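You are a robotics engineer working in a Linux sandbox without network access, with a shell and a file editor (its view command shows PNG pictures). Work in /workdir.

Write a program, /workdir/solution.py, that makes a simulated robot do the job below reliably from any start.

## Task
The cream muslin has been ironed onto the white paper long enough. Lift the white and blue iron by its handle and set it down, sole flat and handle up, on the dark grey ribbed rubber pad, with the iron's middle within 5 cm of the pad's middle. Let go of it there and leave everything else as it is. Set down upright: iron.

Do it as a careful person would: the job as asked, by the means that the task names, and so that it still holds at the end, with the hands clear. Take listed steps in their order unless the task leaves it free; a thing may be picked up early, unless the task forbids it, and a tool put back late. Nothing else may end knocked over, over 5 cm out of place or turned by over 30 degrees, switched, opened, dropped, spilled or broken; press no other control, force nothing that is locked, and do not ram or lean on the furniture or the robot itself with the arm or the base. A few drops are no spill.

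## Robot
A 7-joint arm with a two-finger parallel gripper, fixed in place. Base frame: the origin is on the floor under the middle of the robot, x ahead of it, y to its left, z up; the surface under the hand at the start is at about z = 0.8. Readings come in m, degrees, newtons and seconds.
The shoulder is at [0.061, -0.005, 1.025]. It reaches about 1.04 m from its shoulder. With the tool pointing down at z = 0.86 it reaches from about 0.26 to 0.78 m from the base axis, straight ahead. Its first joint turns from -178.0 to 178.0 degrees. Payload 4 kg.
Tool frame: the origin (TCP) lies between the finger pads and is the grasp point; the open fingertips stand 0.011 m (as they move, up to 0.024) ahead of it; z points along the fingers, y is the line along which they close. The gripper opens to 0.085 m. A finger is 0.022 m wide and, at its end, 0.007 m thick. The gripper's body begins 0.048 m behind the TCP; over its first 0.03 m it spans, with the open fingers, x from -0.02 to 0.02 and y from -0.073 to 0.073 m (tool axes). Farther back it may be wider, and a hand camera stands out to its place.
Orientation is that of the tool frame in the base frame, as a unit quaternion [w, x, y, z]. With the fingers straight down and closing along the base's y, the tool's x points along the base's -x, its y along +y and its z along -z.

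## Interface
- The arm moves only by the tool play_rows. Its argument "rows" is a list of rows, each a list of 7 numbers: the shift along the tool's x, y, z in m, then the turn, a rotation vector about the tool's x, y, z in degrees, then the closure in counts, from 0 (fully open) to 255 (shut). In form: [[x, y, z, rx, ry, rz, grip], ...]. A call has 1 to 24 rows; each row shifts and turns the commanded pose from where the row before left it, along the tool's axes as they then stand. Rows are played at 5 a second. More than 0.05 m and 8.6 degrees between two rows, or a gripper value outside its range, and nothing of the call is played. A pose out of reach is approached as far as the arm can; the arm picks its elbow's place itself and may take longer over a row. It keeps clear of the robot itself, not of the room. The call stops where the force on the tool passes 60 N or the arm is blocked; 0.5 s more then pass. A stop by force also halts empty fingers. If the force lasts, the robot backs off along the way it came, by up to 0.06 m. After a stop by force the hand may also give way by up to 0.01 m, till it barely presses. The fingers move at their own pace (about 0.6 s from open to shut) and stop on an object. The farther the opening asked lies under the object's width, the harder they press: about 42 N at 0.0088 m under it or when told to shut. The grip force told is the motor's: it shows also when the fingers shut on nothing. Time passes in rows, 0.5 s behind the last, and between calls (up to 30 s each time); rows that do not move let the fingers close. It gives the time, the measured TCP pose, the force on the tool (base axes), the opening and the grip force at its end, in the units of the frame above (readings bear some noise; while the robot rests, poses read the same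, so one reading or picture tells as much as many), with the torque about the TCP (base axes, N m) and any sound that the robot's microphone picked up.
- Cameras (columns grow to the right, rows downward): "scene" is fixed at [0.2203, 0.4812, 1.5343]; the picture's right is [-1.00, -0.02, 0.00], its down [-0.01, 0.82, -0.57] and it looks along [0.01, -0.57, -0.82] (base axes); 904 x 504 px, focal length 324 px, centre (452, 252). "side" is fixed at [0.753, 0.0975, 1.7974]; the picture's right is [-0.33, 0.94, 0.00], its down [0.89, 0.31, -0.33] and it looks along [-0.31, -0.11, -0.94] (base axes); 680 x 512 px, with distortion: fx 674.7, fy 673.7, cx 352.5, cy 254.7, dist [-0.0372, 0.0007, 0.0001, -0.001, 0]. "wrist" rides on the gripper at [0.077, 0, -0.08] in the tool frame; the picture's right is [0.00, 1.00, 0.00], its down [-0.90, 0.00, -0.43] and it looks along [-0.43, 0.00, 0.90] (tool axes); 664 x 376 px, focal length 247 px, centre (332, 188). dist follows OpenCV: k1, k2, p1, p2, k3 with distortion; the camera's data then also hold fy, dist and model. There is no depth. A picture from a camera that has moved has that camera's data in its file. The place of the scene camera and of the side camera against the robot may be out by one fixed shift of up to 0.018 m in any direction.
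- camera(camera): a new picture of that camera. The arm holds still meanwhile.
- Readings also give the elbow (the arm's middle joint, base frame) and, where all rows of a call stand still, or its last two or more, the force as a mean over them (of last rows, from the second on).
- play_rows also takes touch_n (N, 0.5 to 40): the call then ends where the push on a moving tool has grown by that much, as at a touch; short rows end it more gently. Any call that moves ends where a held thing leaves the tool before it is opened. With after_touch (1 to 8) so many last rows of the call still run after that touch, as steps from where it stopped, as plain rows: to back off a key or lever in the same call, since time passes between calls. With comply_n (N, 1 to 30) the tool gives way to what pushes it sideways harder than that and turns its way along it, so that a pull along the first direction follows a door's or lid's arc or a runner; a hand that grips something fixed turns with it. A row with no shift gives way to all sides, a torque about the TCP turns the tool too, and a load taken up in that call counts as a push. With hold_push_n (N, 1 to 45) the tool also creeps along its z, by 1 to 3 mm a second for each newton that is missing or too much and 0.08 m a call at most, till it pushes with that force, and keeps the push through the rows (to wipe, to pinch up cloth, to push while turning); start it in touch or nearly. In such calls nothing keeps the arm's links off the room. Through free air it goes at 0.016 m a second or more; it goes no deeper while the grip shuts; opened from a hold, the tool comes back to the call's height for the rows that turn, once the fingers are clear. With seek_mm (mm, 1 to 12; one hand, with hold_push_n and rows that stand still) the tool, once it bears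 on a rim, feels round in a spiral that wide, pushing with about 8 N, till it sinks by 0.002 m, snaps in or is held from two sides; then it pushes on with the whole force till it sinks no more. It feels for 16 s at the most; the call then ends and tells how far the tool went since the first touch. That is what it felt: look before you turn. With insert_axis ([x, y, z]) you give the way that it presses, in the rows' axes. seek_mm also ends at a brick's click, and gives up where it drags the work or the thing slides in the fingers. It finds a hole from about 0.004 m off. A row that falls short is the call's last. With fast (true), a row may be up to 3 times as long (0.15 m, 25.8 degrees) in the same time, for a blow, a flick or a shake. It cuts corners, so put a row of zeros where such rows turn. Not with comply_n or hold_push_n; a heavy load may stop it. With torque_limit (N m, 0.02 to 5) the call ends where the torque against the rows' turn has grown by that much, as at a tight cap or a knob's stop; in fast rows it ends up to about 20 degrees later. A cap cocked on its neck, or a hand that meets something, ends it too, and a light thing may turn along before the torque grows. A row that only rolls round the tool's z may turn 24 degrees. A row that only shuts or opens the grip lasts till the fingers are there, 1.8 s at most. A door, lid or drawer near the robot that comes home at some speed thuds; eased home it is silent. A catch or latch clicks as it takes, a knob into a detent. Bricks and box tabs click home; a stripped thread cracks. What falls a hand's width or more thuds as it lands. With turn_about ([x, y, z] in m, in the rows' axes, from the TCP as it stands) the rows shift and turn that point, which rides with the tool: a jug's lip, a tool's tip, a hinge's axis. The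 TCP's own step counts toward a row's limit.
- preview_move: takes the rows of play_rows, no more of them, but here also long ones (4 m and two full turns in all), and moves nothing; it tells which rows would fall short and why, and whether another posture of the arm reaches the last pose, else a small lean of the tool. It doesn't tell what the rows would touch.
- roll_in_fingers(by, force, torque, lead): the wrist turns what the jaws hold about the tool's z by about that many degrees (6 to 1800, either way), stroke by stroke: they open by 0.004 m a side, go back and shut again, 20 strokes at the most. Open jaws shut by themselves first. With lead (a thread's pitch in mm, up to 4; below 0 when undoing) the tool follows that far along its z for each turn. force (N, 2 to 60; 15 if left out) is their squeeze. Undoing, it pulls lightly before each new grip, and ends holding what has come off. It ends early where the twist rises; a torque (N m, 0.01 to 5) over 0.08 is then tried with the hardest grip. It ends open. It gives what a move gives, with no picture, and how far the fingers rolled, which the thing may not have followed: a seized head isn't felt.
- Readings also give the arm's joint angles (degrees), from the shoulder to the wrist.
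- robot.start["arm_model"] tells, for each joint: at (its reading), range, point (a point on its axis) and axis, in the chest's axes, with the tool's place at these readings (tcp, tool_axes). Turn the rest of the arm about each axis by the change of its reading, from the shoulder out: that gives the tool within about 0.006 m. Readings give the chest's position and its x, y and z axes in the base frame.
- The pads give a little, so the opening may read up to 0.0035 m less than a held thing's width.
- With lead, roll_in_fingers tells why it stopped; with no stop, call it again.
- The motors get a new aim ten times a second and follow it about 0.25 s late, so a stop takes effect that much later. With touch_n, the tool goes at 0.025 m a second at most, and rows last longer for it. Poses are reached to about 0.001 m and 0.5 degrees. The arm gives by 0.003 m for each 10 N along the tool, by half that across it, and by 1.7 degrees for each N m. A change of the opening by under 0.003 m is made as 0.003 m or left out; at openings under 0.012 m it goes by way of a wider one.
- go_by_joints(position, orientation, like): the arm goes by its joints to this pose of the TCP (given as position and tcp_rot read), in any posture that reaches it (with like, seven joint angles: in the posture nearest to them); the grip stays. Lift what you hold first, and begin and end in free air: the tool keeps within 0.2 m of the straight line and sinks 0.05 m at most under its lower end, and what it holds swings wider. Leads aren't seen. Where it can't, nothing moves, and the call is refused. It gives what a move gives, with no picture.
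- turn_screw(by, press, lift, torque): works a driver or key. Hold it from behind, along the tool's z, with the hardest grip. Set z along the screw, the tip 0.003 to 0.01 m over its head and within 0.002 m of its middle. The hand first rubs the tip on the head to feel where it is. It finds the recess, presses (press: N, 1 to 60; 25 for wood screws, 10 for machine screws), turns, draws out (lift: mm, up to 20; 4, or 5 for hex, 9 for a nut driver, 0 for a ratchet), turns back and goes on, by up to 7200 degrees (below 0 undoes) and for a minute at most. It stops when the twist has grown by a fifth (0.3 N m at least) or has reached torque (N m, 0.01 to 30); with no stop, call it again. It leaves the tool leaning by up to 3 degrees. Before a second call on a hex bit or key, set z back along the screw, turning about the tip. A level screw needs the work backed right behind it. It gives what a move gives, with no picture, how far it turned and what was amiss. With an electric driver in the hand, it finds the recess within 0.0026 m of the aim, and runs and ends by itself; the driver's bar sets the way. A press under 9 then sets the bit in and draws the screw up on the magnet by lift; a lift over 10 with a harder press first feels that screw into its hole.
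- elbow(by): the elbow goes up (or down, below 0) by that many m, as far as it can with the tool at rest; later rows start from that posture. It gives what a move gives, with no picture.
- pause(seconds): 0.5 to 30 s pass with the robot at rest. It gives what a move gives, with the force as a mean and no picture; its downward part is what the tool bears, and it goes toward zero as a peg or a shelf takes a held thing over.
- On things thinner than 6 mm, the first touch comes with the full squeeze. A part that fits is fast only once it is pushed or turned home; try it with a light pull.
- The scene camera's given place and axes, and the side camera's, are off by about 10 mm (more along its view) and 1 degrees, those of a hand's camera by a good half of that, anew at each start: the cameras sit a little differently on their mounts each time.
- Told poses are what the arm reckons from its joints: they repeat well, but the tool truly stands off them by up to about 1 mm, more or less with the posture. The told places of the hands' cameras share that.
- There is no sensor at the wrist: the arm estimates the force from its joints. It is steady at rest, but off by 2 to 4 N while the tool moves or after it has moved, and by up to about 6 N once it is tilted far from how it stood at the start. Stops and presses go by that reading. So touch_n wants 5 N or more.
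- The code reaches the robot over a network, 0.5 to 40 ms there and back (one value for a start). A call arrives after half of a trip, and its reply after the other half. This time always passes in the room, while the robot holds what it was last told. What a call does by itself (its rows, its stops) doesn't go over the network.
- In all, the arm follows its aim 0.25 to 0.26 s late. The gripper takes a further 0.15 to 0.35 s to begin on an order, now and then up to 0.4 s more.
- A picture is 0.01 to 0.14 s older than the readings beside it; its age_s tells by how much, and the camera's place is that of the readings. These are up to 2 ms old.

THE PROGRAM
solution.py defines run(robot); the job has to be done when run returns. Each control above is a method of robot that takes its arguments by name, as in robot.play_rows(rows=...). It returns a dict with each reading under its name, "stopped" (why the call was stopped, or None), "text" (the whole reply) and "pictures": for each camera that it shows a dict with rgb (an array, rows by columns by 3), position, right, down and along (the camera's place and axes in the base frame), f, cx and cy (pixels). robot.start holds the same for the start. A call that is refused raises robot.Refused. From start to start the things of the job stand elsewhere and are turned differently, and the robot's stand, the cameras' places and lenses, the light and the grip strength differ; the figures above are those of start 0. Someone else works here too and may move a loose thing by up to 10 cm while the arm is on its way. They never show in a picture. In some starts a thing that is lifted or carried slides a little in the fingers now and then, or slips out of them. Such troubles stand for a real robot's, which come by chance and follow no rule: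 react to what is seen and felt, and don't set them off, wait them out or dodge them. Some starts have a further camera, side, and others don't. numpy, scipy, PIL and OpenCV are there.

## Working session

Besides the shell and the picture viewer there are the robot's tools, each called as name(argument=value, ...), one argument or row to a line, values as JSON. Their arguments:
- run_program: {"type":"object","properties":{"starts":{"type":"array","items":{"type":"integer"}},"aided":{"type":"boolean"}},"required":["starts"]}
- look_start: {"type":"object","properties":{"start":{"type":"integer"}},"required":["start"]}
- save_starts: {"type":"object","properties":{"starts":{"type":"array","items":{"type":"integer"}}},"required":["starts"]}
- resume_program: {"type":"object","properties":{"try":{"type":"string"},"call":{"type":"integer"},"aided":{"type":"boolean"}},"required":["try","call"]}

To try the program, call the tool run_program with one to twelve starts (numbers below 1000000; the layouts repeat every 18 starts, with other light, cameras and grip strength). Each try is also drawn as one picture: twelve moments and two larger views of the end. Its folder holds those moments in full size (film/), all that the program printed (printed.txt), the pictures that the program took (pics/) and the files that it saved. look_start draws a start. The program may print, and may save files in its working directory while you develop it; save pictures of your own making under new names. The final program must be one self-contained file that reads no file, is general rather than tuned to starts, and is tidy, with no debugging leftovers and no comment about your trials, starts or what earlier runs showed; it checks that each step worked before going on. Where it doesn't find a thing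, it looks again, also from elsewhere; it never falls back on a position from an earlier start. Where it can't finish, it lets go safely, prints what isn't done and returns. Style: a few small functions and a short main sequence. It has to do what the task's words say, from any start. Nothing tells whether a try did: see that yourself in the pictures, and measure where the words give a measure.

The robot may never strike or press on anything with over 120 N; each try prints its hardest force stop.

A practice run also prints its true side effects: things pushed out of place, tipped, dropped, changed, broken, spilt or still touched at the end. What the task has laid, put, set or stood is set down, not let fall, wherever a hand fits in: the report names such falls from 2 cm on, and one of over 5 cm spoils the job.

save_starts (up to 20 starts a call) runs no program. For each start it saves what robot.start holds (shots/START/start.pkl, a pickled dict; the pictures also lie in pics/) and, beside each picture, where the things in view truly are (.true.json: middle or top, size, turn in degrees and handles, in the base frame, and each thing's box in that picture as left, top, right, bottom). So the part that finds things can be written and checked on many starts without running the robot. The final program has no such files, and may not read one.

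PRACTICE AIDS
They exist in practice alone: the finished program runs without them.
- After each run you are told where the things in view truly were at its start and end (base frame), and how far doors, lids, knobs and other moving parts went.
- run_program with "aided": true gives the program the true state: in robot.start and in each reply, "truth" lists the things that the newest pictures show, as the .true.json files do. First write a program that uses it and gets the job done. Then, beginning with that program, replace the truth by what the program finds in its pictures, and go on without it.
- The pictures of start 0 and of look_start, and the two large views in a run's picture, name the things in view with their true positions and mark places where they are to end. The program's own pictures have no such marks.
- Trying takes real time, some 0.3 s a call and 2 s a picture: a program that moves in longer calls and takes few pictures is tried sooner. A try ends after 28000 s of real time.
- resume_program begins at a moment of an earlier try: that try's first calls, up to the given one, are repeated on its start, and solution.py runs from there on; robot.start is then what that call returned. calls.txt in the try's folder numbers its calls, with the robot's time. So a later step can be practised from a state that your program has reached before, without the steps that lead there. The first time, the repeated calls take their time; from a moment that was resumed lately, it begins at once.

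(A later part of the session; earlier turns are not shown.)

run_program(
  starts=[11,12,13,15,17,18,19,20,21,22,23,24],
  aided=true,
)

```text
start 11: the program ran to its end; ended at 51 s after 41 calls; force stops 0; side effects: none; picture: runs/006_start11/film.png
truly, at the start (base frame, m): iron middle [0.607, 0.112, 0.88], turned -102.0 degrees; silicone iron rest top [0.605, -0.325, 0.806], turned -90.0 degrees; spray button middle [0.593, 0.05, 0.943], slid to -0.0 (shut 0.0, open 0.005); filler flap middle [0.59, 0.038, 0.914], turned to 0.0 degrees (shut 0.0, open 125.0); steam dial middle [0.597, 0.069, 0.945], turned to 0.0 degrees (shut 0.0, open 120.0); heat dial middle [0.61, 0.126, 0.885], turned to 0.0 degrees (shut 0.0, open 270.0); grey power button middle [0.627, 0.194, 0.931], slid to -0.0 (shut 0.0, open 0.002); wool pressing mat middle [0.65, 0.104, 0.81], turned -90.0 degrees; cream muslin middle [0.663, 0.111, 0.817], its own corners [[0.554, 0.252, 0.817], [0.561, -0.031, 0.817], [0.77, -0.026, 0.817], [0.765, 0.25, 0.817]], 100% lying open; silicone iron rest middle [0.605, -0.325, 0.803], turned 0.0 degrees; towel middle [0.66, 0.108, 0.802], its own corners [[0.439, 0.448, 0.802], [0.442, -0.23, 0.802], [0.881, -0.235, 0.802], [0.878, 0.447, 0.802]], 100% lying open; torn freezer paper middle [0.659, 0.132, 0.817], its own corners [[0.533, 0.279, 0.818], [0.528, -0.072, 0.818], [0.793, -0.04, 0.818], [0.779, 0.353, 0.818]], 100% lying open
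truly, at the end (base frame, m): iron middle [0.606, -0.317, 0.87], turned -1.0 degrees; silicone iron rest top [0.605, -0.325, 0.806], turned -90.0 degrees; wool pressing mat middle [0.65, 0.103, 0.81], turned -90.0 degrees; cream muslin middle [0.663, 0.111, 0.817], its own corners [[0.554, 0.252, 0.817], [0.561, -0.031, 0.817], [0.77, -0.026, 0.817], [0.765, 0.25, 0.817]], 100% lying open; torn freezer paper middle [0.659, 0.132, 0.817], its own corners [[0.533, 0.279, 0.818], [0.528, -0.072, 0.818], [0.794, -0.041, 0.819], [0.779, 0.353, 0.818]], 100% lying open; grey power button middle [0.521, -0.313, 0.92], slid to -0.0 (shut 0.0, open 0.002); towel middle [0.66, 0.108, 0.802], its own corners [[0.441, 0.446, 0.802], [0.442, -0.23, 0.802], [0.881, -0.235, 0.802], [0.878, 0.447, 0.802]], 100% lying open; steam dial middle [0.65, -0.317, 0.935], turned to 0.0 degrees (shut 0.0, open 120.0); spray button middle [0.67, -0.318, 0.933], slid to -0.0 (shut 0.0, open 0.005); iron cord middle [0.516, 0.258, 0.82]; heat dial middle [0.591, -0.316, 0.874], turned to 0.0 degrees (shut 0.0, open 270.0); filler flap middle [0.682, -0.318, 0.903], turned to 0.0 degrees (shut 0.0, open 125.0)
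truly, parts that move: spray button slides from 0 (shut) to 5 (open) mm: -0 at the start, -0 to -0 on the way, -0 at the end; filler flap turns from 0 (shut) to 125 (open) degrees: 0 at the start, 0 to 0 on the way, 0 at the end; steam dial turns from 0 (shut) to 120 (open) degrees: 0 at the start, 0 to 0 on the way, 0 at the end; heat dial turns from 0 (shut) to 270 (open) degrees: 0 at the start, 0 to 0 on the way, 0 at the end; grey power button slides from 0 (shut) to 2 (open) mm: -0 at the start, -0 to -0 on the way, -0 at the end; dial turns from 0 (shut) to 355 (open) degrees: 0 at the start, 0 to 0 on the way, 0 at the end; trigger turns from 0 (shut) to 17 (open) degrees: -0 at the start, -0 to -0 on the way, -0 at the end
The iron stands on the pad.

start 12: the program ran to its end; ended at 59 s after 51 calls; force stops 0; side effects: none; picture: runs/006_start12/film.png
truly, at the start (base frame, m): iron middle [0.607, 0.162, 0.88], turned -103.0 degrees; silicone iron rest top [0.605, -0.275, 0.806], turned -90.0 degrees; spray button middle [0.593, 0.1, 0.943], slid to -0.0 (shut 0.0, open 0.005); steam dial middle [0.597, 0.119, 0.945], turned to 0.0 degrees (shut 0.0, open 120.0); filler flap middle [0.59, 0.088, 0.914], turned to 0.0 degrees (shut 0.0, open 125.0); heat dial middle [0.61, 0.176, 0.885], turned to 0.0 degrees (shut 0.0, open 270.0); grey power button middle [0.627, 0.244, 0.931], slid to -0.0 (shut 0.0, open 0.002); wool pressing mat middle [0.65, 0.153, 0.81], turned -90.0 degrees; cream muslin middle [0.663, 0.161, 0.817], its own corners [[0.554, 0.302, 0.817], [0.561, 0.019, 0.817], [0.77, 0.024, 0.817], [0.765, 0.3, 0.817]], 100% lying open; towel middle [0.66, 0.158, 0.802], its own corners [[0.439, 0.498, 0.802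], [0.442, -0.18, 0.802], [0.881, -0.185, 0.802], [0.878, 0.497, 0.802]], 100% lying open; torn freezer paper middle [0.659, 0.182, 0.817], its own corners [[0.533, 0.329, 0.818], [0.528, -0.022, 0.818], [0.793, 0.009, 0.818], [0.779, 0.403, 0.818]], 100% lying open; silicone iron rest middle [0.605, -0.275, 0.803], turned 0.0 degrees
truly, at the end (base frame, m): iron middle [0.597, -0.26, 0.87], turned -1.0 degrees; silicone iron rest top [0.605, -0.275, 0.806], turned -90.0 degrees; grey power button middle [0.513, -0.257, 0.92], slid to -0.0 (shut 0.0, open 0.002); steam dial middle [0.642, -0.26, 0.935], turned to 0.0 degrees (shut 0.0, open 120.0); spray button middle [0.661, -0.26, 0.933], slid to -0.0 (shut 0.0, open 0.005); heat dial middle [0.583, -0.26, 0.874], turned to 0.0 degrees (shut 0.0, open 270.0); filler flap middle [0.673, -0.261, 0.903], turned to 0.0 degrees (shut 0.0, open 125.0); wool pressing mat middle [0.65, 0.153, 0.81], turned -90.0 degrees; cream muslin middle [0.662, 0.16, 0.817], its own corners [[0.553, 0.302, 0.817], [0.561, 0.018, 0.817], [0.77, 0.024, 0.817], [0.764, 0.3, 0.817]], 100% lying open; torn freezer paper middle [0.659, 0.181, 0.817], its own corners [[0.533, 0.329, 0.818], [0.528, -0.022, 0.818], [0.793, 0.009, 0.819], [0.779, 0.403, 0.818]], 100% lying open; towel middle [0.66, 0.158, 0.802], its own corners [[0.441, 0.496, 0.802], [0.442, -0.179, 0.802], [0.881, -0.185, 0.802], [0.878, 0.497, 0.802]], 100% lying open
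truly, parts that move: spray button slides from 0 (shut) to 5 (open) mm: -0 at the start, -0 to -0 on the way, -0 at the end; steam dial turns from 0 (shut) to 120 (open) degrees: 0 at the start, 0 to 0 on the way, 0 at the end; filler flap turns from 0 (shut) to 125 (open) degrees: 0 at the start, 0 to 0 on the way, 0 at the end; heat dial turns from 0 (shut) to 270 (open) degrees: 0 at the start, 0 to 0 on the way, 0 at the end; grey power button slides from 0 (shut) to 2 (open) mm: -0 at the start, -0 to -0 on the way, -0 at the end; dial turns from 0 (shut) to 355 (open) degrees: 0 at the start, 0 to 0 on the way, 0 at the end; trigger turns from 0 (shut) to 17 (open) degrees: -0 at the start, -0 to -0 on the way, -0 at the end
Starting over: the iron does not hang in the fingers.
The iron stands on the pad.

start 13: the program ran to its end; ended at 51 s after 41 calls; force stops 0; side effects: none; picture: runs/006_start13/film.png
truly, at the start (base frame, m): iron middle [0.607, 0.112, 0.88], turned -103.0 degrees; silicone iron rest top [0.605, -0.325, 0.806], turned -90.0 degrees; spray button middle [0.593, 0.05, 0.943], slid to -0.0 (shut 0.0, open 0.005); steam dial middle [0.597, 0.069, 0.945], turned to 0.0 degrees (shut 0.0, open 120.0); filler flap middle [0.59, 0.038, 0.914], turned to 0.0 degrees (shut 0.0, open 125.0); heat dial middle [0.61, 0.126, 0.885], turned to 0.0 degrees (shut 0.0, open 270.0); grey power button middle [0.627, 0.194, 0.931], slid to -0.0 (shut 0.0, open 0.002); silicone iron rest middle [0.605, -0.325, 0.803], turned 0.0 degrees; wool pressing mat middle [0.65, 0.103, 0.81], turned -90.0 degrees; cream muslin middle [0.663, 0.111, 0.817], its own corners [[0.554, 0.252, 0.817], [0.561, -0.031, 0.817], [0.77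, -0.026, 0.817], [0.765, 0.25, 0.817]], 100% lying open
truly, at the end (base frame, m): iron middle [0.598, -0.321, 0.87], turned 0.0 degrees; silicone iron rest top [0.605, -0.325, 0.806], turned -90.0 degrees; wool pressing mat middle [0.65, 0.103, 0.81], turned -90.0 degrees; cream muslin middle [0.662, 0.111, 0.817], its own corners [[0.554, 0.252, 0.817], [0.561, -0.031, 0.817], [0.77, -0.026, 0.817], [0.765, 0.25, 0.817]], 100% lying open; torn freezer paper middle [0.659, 0.132, 0.817], its own corners [[0.533, 0.279, 0.818], [0.528, -0.072, 0.818], [0.793, -0.041, 0.819], [0.779, 0.353, 0.818]], 100% lying open; grey power button middle [0.513, -0.319, 0.92], slid to -0.0 (shut 0.0, open 0.002); towel middle [0.66, 0.108, 0.802], its own corners [[0.441, 0.446, 0.802], [0.442, -0.23, 0.802], [0.881, -0.235, 0.802], [0.878, 0.447, 0.802]], 100% lying open; steam dial middle [0.642, -0.321, 0.935], turned to 0.0 degrees (shut 0.0, open 120.0); spray button middle [0.662, -0.321, 0.933], slid to -0.0 (shut 0.0, open 0.005); iron cord middle [0.509, 0.252, 0.82]; heat dial middle [0.583, -0.321, 0.874], turned to 0.0 degrees (shut 0.0, open 270.0); filler flap middle [0.674, -0.321, 0.903], turned to 0.0 degrees (shut 0.0, open 125.0)
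truly, parts that move: spray button slides from 0 (shut) to 5 (open) mm: -0 at the start, -0 to -0 on the way, -0 at the end; steam dial turns from 0 (shut) to 120 (open) degrees: 0 at the start, 0 to 0 on the way, 0 at the end; filler flap turns from 0 (shut) to 125 (open) degrees: 0 at the start, 0 to 0 on the way, 0 at the end; heat dial turns from 0 (shut) to 270 (open) degrees: 0 at the start, 0 to 0 on the way, 0 at the end; grey power button slides from 0 (shut) to 2 (open) mm: -0 at the start, -0 to -0 on the way, -0 at the end; dial turns from 0 (shut) to 355 (open) degrees: 0 at the start, 0 to 0 on the way, 0 at the end; trigger turns from 0 (shut) to 17 (open) degrees: -0 at the start, -0 to -0 on the way, -0 at the end
The iron stands on the pad.

start 15: the program ran to its end; ended at 48 s after 39 calls; force stops 0; side effects: none; picture: runs/006_start15/film.png
truly, at the start (base frame, m): iron middle [0.607, 0.162, 0.88], turned -103.0 degrees; silicone iron rest top [0.605, -0.275, 0.806], turned -90.0 degrees; silicone iron rest middle [0.605, -0.275, 0.803], turned 0.0 degrees; wooden clapper middle [0.575, -0.415, 0.821], turned 3.0 degrees; trigger middle [0.66, -0.507, 0.95], turned to -0.0 degrees (shut 0.0, open 17.0); filler flap middle [0.59, 0.088, 0.914], turned to 0.0 degrees (shut 0.0, open 125.0); spray button middle [0.593, 0.1, 0.943], slid to -0.0 (shut 0.0, open 0.005); filling cup middle [0.51, -0.535, 0.847], turned 90.0 degrees; steam dial middle [0.597, 0.119, 0.945], turned to 0.0 degrees (shut 0.0, open 120.0); water sprayer middle [0.667, -0.526, 0.897], turned -70.0 degrees
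truly, at the end (base frame, m): iron middle [0.605, -0.277, 0.87], turned -1.0 degrees; silicone iron rest top [0.605, -0.275, 0.806], turned -90.0 degrees; grey power button middle [0.52, -0.274, 0.92], slid to -0.0 (shut 0.0, open 0.002); steam dial middle [0.649, -0.277, 0.935], turned to 0.0 degrees (shut 0.0, open 120.0); spray button middle [0.669, -0.277, 0.933], slid to -0.0 (shut 0.0, open 0.005); wool pressing mat middle [0.65, 0.153, 0.81], turned -90.0 degrees; heat dial middle [0.59, -0.276, 0.874], turned to 0.0 degrees (shut 0.0, open 270.0); cream muslin middle [0.662, 0.161, 0.817], its own corners [[0.554, 0.302, 0.817], [0.561, 0.019, 0.817], [0.77, 0.024, 0.817], [0.765, 0.3, 0.817]], 100% lying open; filler flap middle [0.681, -0.277, 0.903], turned to 0.0 degrees (shut 0.0, open 125.0); torn freezer paper middle [0.659, 0.182, 0.817], its own corners [[0.533, 0.329, 0.818], [0.528, -0.022, 0.818], [0.793, 0.009, 0.819], [0.779, 0.403, 0.818]], 100% lying open; towel middle [0.66, 0.158, 0.802], its own corners [[0.441, 0.496, 0.802], [0.442, -0.18, 0.802], [0.881, -0.185, 0.802], [0.878, 0.497, 0.802]], 100% lying open
truly, parts that move: trigger turns from 0 (shut) to 17 (open) degrees: -0 at the start, -0 to -0 on the way, -0 at the end; filler flap turns from 0 (shut) to 125 (open) degrees: 0 at the start, 0 to 0 on the way, 0 at the end; spray button slides from 0 (shut) to 5 (open) mm: -0 at the start, -0 to -0 on the way, -0 at the end; steam dial turns from 0 (shut) to 120 (open) degrees: 0 at the start, 0 to 0 on the way, 0 at the end; heat dial turns from 0 (shut) to 270 (open) degrees: 0 at the start, 0 to 0 on the way, 0 at the end; grey power button slides from 0 (shut) to 2 (open) mm: -0 at the start, -0 to -0 on the way, -0 at the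 end; dial turns from 0 (shut) to 355 (open) degrees: 0 at the start, 0 to 0 on the way, 0 at the end
The iron stands on the pad.

start 17: the program ran to its end; ended at 48 s after 39 calls; force stops 0; side effects: none; picture: runs/006_start17/film.png
truly, at the start (base frame, m): iron middle [0.607, 0.162, 0.88], turned -103.0 degrees; silicone iron rest top [0.605, -0.275, 0.806], turned -90.0 degrees; spray button middle [0.593, 0.1, 0.943], slid to -0.0 (shut 0.0, open 0.005); steam dial middle [0.597, 0.119, 0.945], turned to 0.0 degrees (shut 0.0, open 120.0); filler flap middle [0.59, 0.088, 0.914], turned to 0.0 degrees (shut 0.0, open 125.0); heat dial middle [0.61, 0.176, 0.885], turned to 0.0 degrees (shut 0.0, open 270.0); grey power button middle [0.627, 0.244, 0.931], slid to -0.0 (shut 0.0, open 0.002); wool pressing mat middle [0.65, 0.153, 0.81], turned -90.0 degrees; cream muslin middle [0.663, 0.161, 0.817], its own corners [[0.554, 0.302, 0.817], [0.561, 0.019, 0.817], [0.77, 0.024, 0.817], [0.765, 0.3, 0.817]], 100% lying open; torn freezer paper middle [0.659, 0.182, 0.817], its own corners [[0.533, 0.329, 0.818], [0.528, -0.022, 0.818], [0.793, 0.009, 0.818], [0.779, 0.403, 0.818]], 100% lying open; towel middle [0.66, 0.158, 0.802], its own corners [[0.439, 0.498, 0.802], [0.442, -0.18, 0.802], [0.881, -0.185, 0.802], [0.878, 0.497, 0.802]], 100% lying open
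truly, at the end (base frame, m): iron middle [0.608, -0.264, 0.87], turned 0.0 degrees; silicone iron rest top [0.605, -0.275, 0.806], turned -90.0 degrees; grey power button middle [0.523, -0.263, 0.92], slid to -0.0 (shut 0.0, open 0.002); steam dial middle [0.652, -0.264, 0.935], turned to 0.0 degrees (shut 0.0, open 120.0); spray button middle [0.672, -0.264, 0.933], slid to -0.0 (shut 0.0, open 0.005); heat dial middle [0.593, -0.264, 0.874], turned to 0.0 degrees (shut 0.0, open 270.0); wool pressing mat middle [0.65, 0.153, 0.81], turned -90.0 degrees; filler flap middle [0.684, -0.264, 0.903], turned to 0.0 degrees (shut 0.0, open 125.0); cream muslin middle [0.663, 0.161, 0.817], its own corners [[0.554, 0.302, 0.817], [0.561, 0.018, 0.817], [0.77, 0.024, 0.817], [0.765, 0.3, 0.817]], 100% lying open; torn freezer paper middle [0.659, 0.181, 0.817], its own corners [[0.533, 0.329, 0.818], [0.528, -0.022, 0.818], [0.794, 0.009, 0.819], [0.779, 0.403, 0.818]], 100% lying open; towel middle [0.66, 0.158, 0.802], its own corners [[0.441, 0.496, 0.802], [0.442, -0.18, 0.802], [0.881, -0.185, 0.802], [0.878, 0.497, 0.802]], 100% lying open
truly, parts that move: spray button slides from 0 (shut) to 5 (open) mm: -0 at the start, -0 to -0 on the way, -0 at the end; steam dial turns from 0 (shut) to 120 (open) degrees: 0 at the start, 0 to 0 on the way, 0 at the end; filler flap turns from 0 (shut) to 125 (open) degrees: 0 at the start, 0 to 0 on the way, 0 at the end; heat dial turns from 0 (shut) to 270 (open) degrees: 0 at the start, 0 to 0 on the way, 0 at the end; grey power button slides from 0 (shut) to 2 (open) mm: -0 at the start, -0 to -0 on the way, -0 at the end; dial turns from 0 (shut) to 355 (open) degrees: 0 at the start, 0 to 0 on the way, 0 at the end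; trigger turns from 0 (shut) to 17 (open) degrees: -0 at the start, -0 to -0 on the way, -0 at the end
The iron stands on the pad.

start 18: the program ran to its end; ended at 92 s after 81 calls; force stops 0; side effects: none; picture: runs/006_start18/film.png
truly, at the start (base frame, m): iron middle [0.607, 0.212, 0.88], turned -103.0 degrees; silicone iron rest top [0.605, -0.225, 0.806], turned -90.0 degrees; steam dial middle [0.597, 0.169, 0.945], turned to 0.0 degrees (shut 0.0, open 120.0); spray button middle [0.593, 0.15, 0.943], slid to -0.0 (shut 0.0, open 0.005); filler flap middle [0.59, 0.138, 0.914], turned to 0.0 degrees (shut 0.0, open 125.0); grey power button middle [0.627, 0.294, 0.931], slid to -0.0 (shut 0.0, open 0.002); heat dial middle [0.61, 0.226, 0.885], turned to 0.0 degrees (shut 0.0, open 270.0); wool pressing mat middle [0.65, 0.203, 0.81], turned -90.0 degrees; cream muslin middle [0.663, 0.211, 0.817], its own corners [[0.554, 0.352, 0.817], [0.561, 0.069, 0.817], [0.77, 0.074, 0.817], [0.765, 0.35, 0.817]], 100% lying open; torn freezer paper middle [0.659, 0.232, 0.817], its own corners [[0.533, 0.379, 0.818], [0.528, 0.028, 0.818], [0.793, 0.059, 0.818], [0.779, 0.453, 0.818]], 100% lying open; towel middle [0.66, 0.208, 0.802], its own corners [[0.439, 0.548, 0.802], [0.442, -0.13, 0.802], [0.881, -0.135, 0.802], [0.878, 0.547, 0.802]], 100% lying open
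truly, at the end (base frame, m): iron middle [0.618, -0.066, 0.873], turned -1.0 degrees; silicone iron rest top [0.605, -0.225, 0.806], turned -90.0 degrees; grey power button middle [0.533, -0.07, 0.923], slid to -0.0 (shut 0.0, open 0.002); steam dial middle [0.662, -0.075, 0.938], turned to 0.0 degrees (shut 0.0, open 120.0); spray button middle [0.682, -0.075, 0.935], slid to -0.0 (shut 0.0, open 0.005); heat dial middle [0.603, -0.066, 0.878], turned to 0.0 degrees (shut 0.0, open 270.0); filler flap middle [0.694, -0.071, 0.906], turned to 0.0 degrees (shut 0.0, open 125.0); wool pressing mat middle [0.65, 0.203, 0.81], turned -90.0 degrees; cream muslin middle [0.662, 0.21, 0.817], its own corners [[0.554, 0.352, 0.817], [0.561, 0.068, 0.817], [0.77, 0.074, 0.817], [0.765, 0.35, 0.817]], 100% lying open; silicone iron rest middle [0.605, -0.225, 0.803], turned 0.0 degrees; towel middle [0.66, 0.208, 0.802], its own corners [[0.441, 0.546, 0.802], [0.442, -0.13, 0.802], [0.881, -0.135, 0.802], [0.878, 0.547, 0.802]], 100% lying open; torn freezer paper middle [0.659, 0.231, 0.817], its own corners [[0.533, 0.379, 0.818], [0.528, 0.028, 0.818], [0.794, 0.059, 0.818], [0.779, 0.453, 0.818]], 100% lying open
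truly, parts that move: steam dial turns from 0 (shut) to 120 (open) degrees: 0 at the start, 0 to 0 on the way, 0 at the end; spray button slides from 0 (shut) to 5 (open) mm: -0 at the start, -0 to -0 on the way, -0 at the end; filler flap turns from 0 (shut) to 125 (open) degrees: 0 at the start, 0 to 0 on the way, 0 at the end; grey power button slides from 0 (shut) to 2 (open) mm: -0 at the start, -0 to -0 on the way, -0 at the end; heat dial turns from 0 (shut) to 270 (open) degrees: 0 at the start, 0 to 0 on the way, 0 at the end; dial turns from 0 (shut) to 355 (open) degrees: 0 at the start, 0 to 0 on the way, 0 at the end; trigger turns from 0 (shut) to 17 (open) degrees: -0 at the start, -0 to -0 on the way, -0 at the end
Starting over: the iron slides in the fingers and needs a new grip.
Starting over: the iron is not where it was seen.
Starting over: the iron is not where it was seen.
Starting over: the iron is not where it was seen.
Starting over: the iron is not where it was seen.
Starting over: the iron is not where it was seen.
Starting over: the iron is not where it was seen.
Starting over: the iron is not where it was seen.
Not done: the iron is not known to stand on the pad, as no attempt left it there.

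start 19: the program ran to its end; ended at 50 s after 39 calls; force stops 0; side effects: none; picture: runs/006_start19/film.png
truly, at the start (base frame, m): iron middle [0.607, 0.112, 0.88], turned -103.0 degrees; silicone iron rest top [0.605, -0.325, 0.806], turned -90.0 degrees; grey power button middle [0.627, 0.194, 0.931], slid to -0.0 (shut 0.0, open 0.002); steam dial middle [0.597, 0.069, 0.945], turned to 0.0 degrees (shut 0.0, open 120.0); spray button middle [0.593, 0.05, 0.943], slid to -0.0 (shut 0.0, open 0.005); heat dial middle [0.61, 0.126, 0.885], turned to 0.0 degrees (shut 0.0, open 270.0); filler flap middle [0.59, 0.038, 0.914], turned to 0.0 degrees (shut 0.0, open 125.0); torn freezer paper middle [0.659, 0.132, 0.817], its own corners [[0.533, 0.279, 0.818], [0.528, -0.072, 0.818], [0.793, -0.041, 0.818], [0.779, 0.353, 0.818]], 100% lying open; wool pressing mat middle [0.65, 0.103, 0.81], turned -90.0 degrees; cream muslin middle [0.663, 0.111, 0.817], its own corners [[0.554, 0.252, 0.817], [0.561, -0.031, 0.817], [0.77, -0.026, 0.817], [0.765, 0.25, 0.817]], 100% lying open; towel middle [0.66, 0.108, 0.802], its own corners [[0.439, 0.448, 0.802], [0.442, -0.23, 0.802], [0.881, -0.235, 0.802], [0.878, 0.447, 0.802]], 100% lying open
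truly, at the end (base frame, m): iron middle [0.602, -0.327, 0.87], turned -2.0 degrees; silicone iron rest top [0.605, -0.325, 0.806], turned -90.0 degrees; wool pressing mat middle [0.65, 0.103, 0.81], turned -90.0 degrees; cream muslin middle [0.662, 0.111, 0.817], its own corners [[0.554, 0.252, 0.817], [0.561, -0.031, 0.817], [0.77, -0.026, 0.817], [0.765, 0.25, 0.817]], 100% lying open; torn freezer paper middle [0.659, 0.131, 0.817], its own corners [[0.533, 0.279, 0.818], [0.528, -0.072, 0.818], [0.794, -0.041, 0.819], [0.779, 0.353, 0.818]], 100% lying open; towel middle [0.66, 0.108, 0.802], its own corners [[0.441, 0.446, 0.802], [0.442, -0.23, 0.802], [0.881, -0.235, 0.802], [0.878, 0.447, 0.802]], 100% lying open; grey power button middle [0.518, -0.322, 0.92], slid to -0.0 (shut 0.0, open 0.002); steam dial middle [0.646, -0.328, 0.935], turned to 0.0 degrees (shut 0.0, open 120.0); spray button middle [0.666, -0.329, 0.933], slid to -0.0 (shut 0.0, open 0.005); iron cord middle [0.515, 0.255, 0.82]; heat dial middle [0.588, -0.326, 0.874], turned to 0.0 degrees (shut 0.0, open 270.0); filler flap middle [0.678, -0.329, 0.903], turned to 0.0 degrees (shut 0.0, open 125.0)
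truly, parts that move: grey power button slides from 0 (shut) to 2 (open) mm: -0 at the start, -0 to -0 on the way, -0 at the end; steam dial turns from 0 (shut) to 120 (open) degrees: 0 at the start, 0 to 0 on the way, 0 at the end; spray button slides from 0 (shut) to 5 (open) mm: -0 at the start, -0 to -0 on the way, -0 at the end; heat dial turns from 0 (shut) to 270 (open) degrees: 0 at the start, 0 to 0 on the way, 0 at the end; filler flap turns from 0 (shut) to 125 (open) degrees: 0 at the start, 0 to 0 on the way, 0 at the end; dial turns from 0 (shut) to 355 (open) degrees: 0 at the start, 0 to 0 on the way, 0 at the end; trigger turns from 0 (shut) to 17 (open) degrees: -0 at the start, -0 to -0 on the way, -0 at the end
The iron stands on the pad.

start 20: the program ran to its end; ended at 50 s after 40 calls; force stops 0; side effects: none; picture: runs/006_start20/film.png
truly, at the start (base frame, m): iron middle [0.607, 0.162, 0.88], turned -102.0 degrees; silicone iron rest top [0.605, -0.275, 0.806], turned -90.0 degrees; spray button middle [0.593, 0.1, 0.943], slid to -0.0 (shut 0.0, open 0.005); filler flap middle [0.59, 0.088, 0.914], turned to 0.0 degrees (shut 0.0, open 125.0); steam dial middle [0.597, 0.119, 0.945], turned to 0.0 degrees (shut 0.0, open 120.0); silicone iron rest middle [0.605, -0.275, 0.803], turned 0.0 degrees; heat dial middle [0.61, 0.176, 0.885], turned to 0.0 degrees (shut 0.0, open 270.0); grey power button middle [0.627, 0.244, 0.931], slid to -0.0 (shut 0.0, open 0.002)
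truly, at the end (base frame, m): iron middle [0.604, -0.273, 0.87], turned 0.0 degrees; silicone iron rest top [0.605, -0.275, 0.806], turned -90.0 degrees; grey power button middle [0.52, -0.271, 0.92], slid to -0.0 (shut 0.0, open 0.002); steam dial middle [0.649, -0.273, 0.935], turned to 0.0 degrees (shut 0.0, open 120.0); spray button middle [0.668, -0.273, 0.933], slid to -0.0 (shut 0.0, open 0.005); heat dial middle [0.59, -0.273, 0.874], turned to 0.0 degrees (shut 0.0, open 270.0); wool pressing mat middle [0.65, 0.153, 0.81], turned -90.0 degrees; cream muslin middle [0.662, 0.161, 0.817], its own corners [[0.554, 0.302, 0.817], [0.561, 0.019, 0.817], [0.77, 0.024, 0.817], [0.765, 0.3, 0.817]], 100% lying open; filler flap middle [0.68, -0.273, 0.903], turned to 0.0 degrees (shut 0.0, open 125.0); torn freezer paper middle [0.659, 0.182, 0.817], its own corners [[0.533, 0.329, 0.818], [0.528, -0.022, 0.818], [0.794, 0.01, 0.819], [0.779, 0.403, 0.818]], 100% lying open; towel middle [0.66, 0.158, 0.802], its own corners [[0.441, 0.496, 0.802], [0.442, -0.18, 0.802], [0.881, -0.185, 0.802], [0.878, 0.497, 0.802]], 100% lying open
truly, parts that move: spray button slides from 0 (shut) to 5 (open) mm: -0 at the start, -0 to -0 on the way, -0 at the end; filler flap turns from 0 (shut) to 125 (open) degrees: 0 at the start, 0 to 0 on the way, 0 at the end; steam dial turns from 0 (shut) to 120 (open) degrees: 0 at the start, 0 to 0 on the way, 0 at the end; heat dial turns from 0 (shut) to 270 (open) degrees: 0 at the start, 0 to 0 on the way, 0 at the end; grey power button slides from 0 (shut) to 2 (open) mm: -0 at the start, -0 to -0 on the way, -0 at the end; dial turns from 0 (shut) to 355 (open) degrees: 0 at the start, 0 to 0 on the way, 0 at the end; trigger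 turns from 0 (shut) to 17 (open) degrees: -0 at the start, -0 to -0 on the way, -0 at the end
The iron stands on the pad.

start 21: the program ran to its end; ended at 70 s after 62 calls; force stops 0; side effects: none; picture: runs/006_start21/film.png
truly, at the start (base frame, m): iron middle [0.607, 0.212, 0.88], turned -102.0 degrees; silicone iron rest top [0.605, -0.225, 0.806], turned -90.0 degrees; steam dial middle [0.597, 0.169, 0.945], turned to 0.0 degrees (shut 0.0, open 120.0); grey power button middle [0.627, 0.294, 0.931], slid to -0.0 (shut 0.0, open 0.002); spray button middle [0.593, 0.15, 0.943], slid to -0.0 (shut 0.0, open 0.005); heat dial middle [0.61, 0.226, 0.885], turned to 0.0 degrees (shut 0.0, open 270.0); filler flap middle [0.59, 0.138, 0.914], turned to 0.0 degrees (shut 0.0, open 125.0); torn freezer paper middle [0.659, 0.232, 0.817], its own corners [[0.533, 0.379, 0.818], [0.528, 0.028, 0.818], [0.793, 0.06, 0.818], [0.779, 0.453, 0.818]], 100% lying open; wool pressing mat middle [0.65, 0.204, 0.81], turned -90.0 degrees; cream muslin middle [0.663, 0.211, 0.817], its own corners [[0.554, 0.352, 0.817], [0.561, 0.069, 0.817], [0.77, 0.074, 0.817], [0.765, 0.35, 0.817]], 100% lying open; towel middle [0.66, 0.208, 0.802], its own corners [[0.439, 0.548, 0.802], [0.442, -0.13, 0.802], [0.881, -0.135, 0.802], [0.878, 0.547, 0.802]], 100% lying open
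truly, at the end (base frame, m): iron middle [0.607, 0.212, 0.88], turned -102.0 degrees; silicone iron rest top [0.605, -0.225, 0.806], turned -90.0 degrees; spray button middle [0.593, 0.15, 0.943], slid to -0.0 (shut 0.0, open 0.005); steam dial middle [0.597, 0.169, 0.945], turned to 0.0 degrees (shut 0.0, open 120.0); filler flap middle [0.59, 0.138, 0.914], turned to 0.0 degrees (shut 0.0, open 125.0); heat dial middle [0.61, 0.226, 0.885], turned to 0.0 degrees (shut 0.0, open 270.0); grey power button middle [0.627, 0.294, 0.931], slid to -0.0 (shut 0.0, open 0.002); wool pressing mat middle [0.65, 0.204, 0.81], turned -90.0 degrees; cream muslin middle [0.663, 0.211, 0.817], its own corners [[0.554, 0.352, 0.817], [0.561, 0.069, 0.817], [0.77, 0.074, 0.817], [0.765, 0.35, 0.817]], 100% lying open; silicone iron rest middle [0.605, -0.225, 0.803], turned 0.0 degrees; towel middle [0.66, 0.208, 0.802], its own corners [[0.439, 0.548, 0.802], [0.442, -0.13, 0.802], [0.881, -0.135, 0.802], [0.878, 0.547, 0.802]], 100% lying open; torn freezer paper middle [0.659, 0.232, 0.817], its own corners [[0.533, 0.379, 0.818], [0.528, 0.028, 0.818], [0.793, 0.06, 0.818], [0.779, 0.453, 0.818]], 100% lying open
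truly, parts that move: steam dial turns from 0 (shut) to 120 (open) degrees: 0 at the start, 0 to 0 on the way, 0 at the end; grey power button slides from 0 (shut) to 2 (open) mm: -0 at the start, -0 to -0 on the way, -0 at the end; spray button slides from 0 (shut) to 5 (open) mm: -0 at the start, -0 to -0 on the way, -0 at the end; heat dial turns from 0 (shut) to 270 (open) degrees: 0 at the start, 0 to 0 on the way, 0 at the end; filler flap turns from 0 (shut) to 125 (open) degrees: 0 at the start, 0 to 0 on the way, 0 at the end; dial turns from 0 (shut) to 355 (open) degrees: 0 at the start, 0 to 0 on the way, 0 at the end
Starting over: the iron is not where it was seen.
Starting over: the iron is not where it was seen.
Starting over: the iron is not where it was seen.
Starting over: the iron is not where it was seen.
Starting over: the iron is not where it was seen.
Starting over: the iron is not where it was seen.
Starting over: the iron is not where it was seen.
Starting over: the iron is not where it was seen.
Not done: the iron is not known to stand on the pad, as no attempt left it there.

start 22: the program ran to its end; ended at 50 s after 40 calls; force stops 0; side effects: none; picture: runs/006_start22/film.png
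truly, at the start (base frame, m): iron middle [0.607, 0.112, 0.88], turned -103.0 degrees; silicone iron rest top [0.605, -0.325, 0.806], turned -90.0 degrees; steam dial middle [0.597, 0.069, 0.945], turned to 0.0 degrees (shut 0.0, open 120.0); spray button middle [0.593, 0.05, 0.943], slid to -0.0 (shut 0.0, open 0.005); filler flap middle [0.59, 0.038, 0.914], turned to 0.0 degrees (shut 0.0, open 125.0); grey power button middle [0.627, 0.194, 0.931], slid to -0.0 (shut 0.0, open 0.002); heat dial middle [0.61, 0.126, 0.885], turned to 0.0 degrees (shut 0.0, open 270.0); wool pressing mat middle [0.65, 0.103, 0.81], turned -90.0 degrees; cream muslin middle [0.663, 0.111, 0.817], its own corners [[0.554, 0.252, 0.817], [0.561, -0.031, 0.817], [0.77, -0.026, 0.817], [0.765, 0.25, 0.817]], 100% lying open; torn freezer paper middle [0.659, 0.132, 0.817], its own corners [[0.533, 0.279, 0.818], [0.528, -0.072, 0.818], [0.793, -0.041, 0.818], [0.779, 0.353, 0.818]], 100% lying open; towel middle [0.66, 0.108, 0.802], its own corners [[0.439, 0.448, 0.802], [0.442, -0.23, 0.802], [0.881, -0.235, 0.802], [0.878, 0.447, 0.802]], 100% lying open
truly, at the end (base frame, m): iron middle [0.606, -0.315, 0.87], turned -1.0 degrees; silicone iron rest top [0.605, -0.325, 0.806], turned -90.0 degrees; wool pressing mat middle [0.65, 0.103, 0.81], turned -90.0 degrees; cream muslin middle [0.662, 0.111, 0.817], its own corners [[0.554, 0.252, 0.817], [0.561, -0.031, 0.817], [0.77, -0.026, 0.817], [0.765, 0.25, 0.817]], 100% lying open; grey power button middle [0.521, -0.311, 0.92], slid to -0.0 (shut 0.0, open 0.002); torn freezer paper middle [0.659, 0.132, 0.817], its own corners [[0.533, 0.279, 0.818], [0.528, -0.072, 0.818], [0.793, -0.041, 0.819], [0.779, 0.353, 0.818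]], 100% lying open; towel middle [0.66, 0.108, 0.802], its own corners [[0.441, 0.446, 0.802], [0.442, -0.23, 0.802], [0.881, -0.235, 0.802], [0.878, 0.447, 0.802]], 100% lying open; steam dial middle [0.65, -0.316, 0.935], turned to 0.0 degrees (shut 0.0, open 120.0); spray button middle [0.669, -0.316, 0.933], slid to -0.0 (shut 0.0, open 0.005); iron cord middle [0.514, 0.257, 0.82]; heat dial middle [0.591, -0.314, 0.874], turned to 0.0 degrees (shut 0.0, open 270.0); filler flap middle [0.682, -0.316, 0.903], turned to 0.0 degrees (shut 0.0, open 125.0)
truly, parts that move: steam dial turns from 0 (shut) to 120 (open) degrees: 0 at the start, 0 to 0 on the way, 0 at the end; spray button slides from 0 (shut) to 5 (open) mm: -0 at the start, -0 to -0 on the way, -0 at the end; filler flap turns from 0 (shut) to 125 (open) degrees: 0 at the start, 0 to 0 on the way, 0 at the end; grey power button slides from 0 (shut) to 2 (open) mm: -0 at the start, -0 to -0 on the way, -0 at the end; heat dial turns from 0 (shut) to 270 (open) degrees: 0 at the start, 0 to 0 on the way, 0 at the end; dial turns from 0 (shut) to 355 (open) degrees: 0 at the start, 0 to 0 on the way, 0 at the end; trigger turns from 0 (shut) to 17 (open) degrees: -0 at the start, -0 to -0 on the way, -0 at the end
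The iron stands on the pad.

start 23: the program ran to its end; ended at 51 s after 41 calls; force stops 0; side effects: none; picture: runs/006_start23/film.png
truly, at the start (base frame, m): iron middle [0.607, 0.162, 0.88], turned -103.0 degrees; silicone iron rest top [0.605, -0.275, 0.806], turned -90.0 degrees; wooden clapper middle [0.575, -0.415, 0.821], turned 3.0 degrees; silicone iron rest middle [0.605, -0.275, 0.803], turned 0.0 degrees; trigger middle [0.66, -0.507, 0.95], turned to -0.0 degrees (shut 0.0, open 17.0); filling cup middle [0.51, -0.535, 0.847], turned 90.0 degrees; water sprayer middle [0.667, -0.526, 0.897], turned -70.0 degrees; filler flap middle [0.59, 0.088, 0.914], turned to 0.0 degrees (shut 0.0, open 125.0); spray button middle [0.593, 0.1, 0.943], slid to -0.0 (shut 0.0, open 0.005)
truly, at the end (base frame, m): iron middle [0.607, -0.272, 0.87], turned 0.0 degrees; silicone iron rest top [0.605, -0.275, 0.806], turned -90.0 degrees; grey power button middle [0.523, -0.271, 0.92], slid to -0.0 (shut 0.0, open 0.002); steam dial middle [0.652, -0.272, 0.935], turned to 0.0 degrees (shut 0.0, open 120.0); spray button middle [0.671, -0.272, 0.933], slid to -0.0 (shut 0.0, open 0.005); heat dial middle [0.593, -0.272, 0.874], turned to 0.0 degrees (shut 0.0, open 270.0); wool pressing mat middle [0.65, 0.153, 0.81], turned -90.0 degrees; cream muslin middle [0.663, 0.161, 0.817], its own corners [[0.554, 0.302, 0.817], [0.561, 0.018, 0.817], [0.77, 0.024, 0.817], [0.765, 0.3, 0.817]], 100% lying open; filler flap middle [0.683, -0.272, 0.903], turned to 0.0 degrees (shut 0.0, open 125.0); torn freezer paper middle [0.659, 0.182, 0.817], its own corners [[0.533, 0.329, 0.818], [0.528, -0.022, 0.818], [0.794, 0.009, 0.819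], [0.779, 0.403, 0.818]], 100% lying open; towel middle [0.66, 0.158, 0.802], its own corners [[0.441, 0.496, 0.802], [0.442, -0.18, 0.802], [0.881, -0.185, 0.802], [0.878, 0.497, 0.802]], 100% lying open
truly, parts that move: trigger turns from 0 (shut) to 17 (open) degrees: -0 at the start, -0 to -0 on the way, -0 at the end; filler flap turns from 0 (shut) to 125 (open) degrees: 0 at the start, 0 to 0 on the way, 0 at the end; spray button slides from 0 (shut) to 5 (open) mm: -0 at the start, -0 to -0 on the way, -0 at the end; steam dial turns from 0 (shut) to 120 (open) degrees: 0 at the start, 0 to 0 on the way, 0 at the end; heat dial turns from 0 (shut) to 270 (open) degrees: 0 at the start, 0 to 0 on the way, 0 at the end; grey power button slides from 0 (shut) to 2 (open) mm: -0 at the start, -0 to -0 on the way, -0 at the end; dial turns from 0 (shut) to 355 (open) degrees: 0 at the start, 0 to 0 on the way, 0 at the end
The iron stands on the pad.

start 24: the program ran to its end; ended at 49 s after 40 calls; force stops 0; side effects: none; picture: runs/006_start24/film.png
truly, at the start (base frame, m): iron middle [0.607, 0.212, 0.88], turned -103.0 degrees; silicone iron rest top [0.605, -0.225, 0.806], turned -90.0 degrees; spray button middle [0.593, 0.15, 0.943], slid to -0.0 (shut 0.0, open 0.005); steam dial middle [0.597, 0.169, 0.945], turned to 0.0 degrees (shut 0.0, open 120.0); filler flap middle [0.59, 0.138, 0.914], turned to 0.0 degrees (shut 0.0, open 125.0); heat dial middle [0.61, 0.226, 0.885], turned to 0.0 degrees (shut 0.0, open 270.0); grey power button middle [0.627, 0.294, 0.931], slid to -0.0 (shut 0.0, open 0.002); wool pressing mat middle [0.65, 0.203, 0.81], turned -90.0 degrees; cream muslin middle [0.663, 0.211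, 0.817], its own corners [[0.554, 0.352, 0.817], [0.561, 0.069, 0.817], [0.77, 0.074, 0.817], [0.765, 0.35, 0.817]], 100% lying open; torn freezer paper middle [0.659, 0.232, 0.817], its own corners [[0.533, 0.379, 0.818], [0.528, 0.028, 0.818], [0.793, 0.059, 0.818], [0.779, 0.453, 0.818]], 100% lying open; towel middle [0.66, 0.208, 0.802], its own corners [[0.439, 0.548, 0.802], [0.442, -0.13, 0.802], [0.881, -0.135, 0.802], [0.878, 0.547, 0.802]], 100% lying open; silicone iron rest middle [0.605, -0.225, 0.803], turned 0.0 degrees
truly, at the end (base frame, m): iron middle [0.606, -0.227, 0.87], turned -1.0 degrees; silicone iron rest top [0.605, -0.225, 0.806], turned -90.0 degrees; grey power button middle [0.521, -0.224, 0.92], slid to -0.0 (shut 0.0, open 0.002); steam dial middle [0.65, -0.228, 0.935], turned to 0.0 degrees (shut 0.0, open 120.0); spray button middle [0.67, -0.228, 0.933], slid to -0.0 (shut 0.0, open 0.005); heat dial middle [0.591, -0.227, 0.874], turned to 0.0 degrees (shut 0.0, open 270.0); filler flap middle [0.682, -0.228, 0.903], turned to 0.0 degrees (shut 0.0, open 125.0); wool pressing mat middle [0.65, 0.203, 0.81], turned -90.0 degrees; cream muslin middle [0.662, 0.211, 0.817], its own corners [[0.554, 0.352, 0.817], [0.561, 0.069, 0.817], [0.77, 0.074, 0.817], [0.765, 0.35, 0.817]], 100% lying open; silicone iron rest middle [0.605, -0.225, 0.803], turned 0.0 degrees; towel middle [0.66, 0.208, 0.802], its own corners [[0.441, 0.546, 0.802], [0.442, -0.13, 0.802], [0.881, -0.135, 0.802], [0.878, 0.547, 0.802]], 100% lying open; torn freezer paper middle [0.659, 0.232, 0.817], its own corners [[0.533, 0.379, 0.818], [0.528, 0.028, 0.818], [0.793, 0.059, 0.819], [0.779, 0.453, 0.818]], 100% lying open
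truly, parts that move: spray button slides from 0 (shut) to 5 (open) mm: -0 at the start, -0 to -0 on the way, -0 at the end; steam dial turns from 0 (shut) to 120 (open) degrees: 0 at the start, 0 to 0 on the way, 0 at the end; filler flap turns from 0 (shut) to 125 (open) degrees: 0 at the start, 0 to 0 on the way, 0 at the end; heat dial turns from 0 (shut) to 270 (open) degrees: 0 at the start, 0 to 0 on the way, 0 at the end; grey power button slides from 0 (shut) to 2 (open) mm: -0 at the start, -0 to -0 on the way, -0 at the end; dial turns from 0 (shut) to 355 (open) degrees: 0 at the start, 0 to 0 on the way, 0 at the end; trigger turns from 0 (shut) to 17 (open) degrees: -0 at the start, -0 to -0 on the way, -0 at the end
The iron stands on the pad.
```

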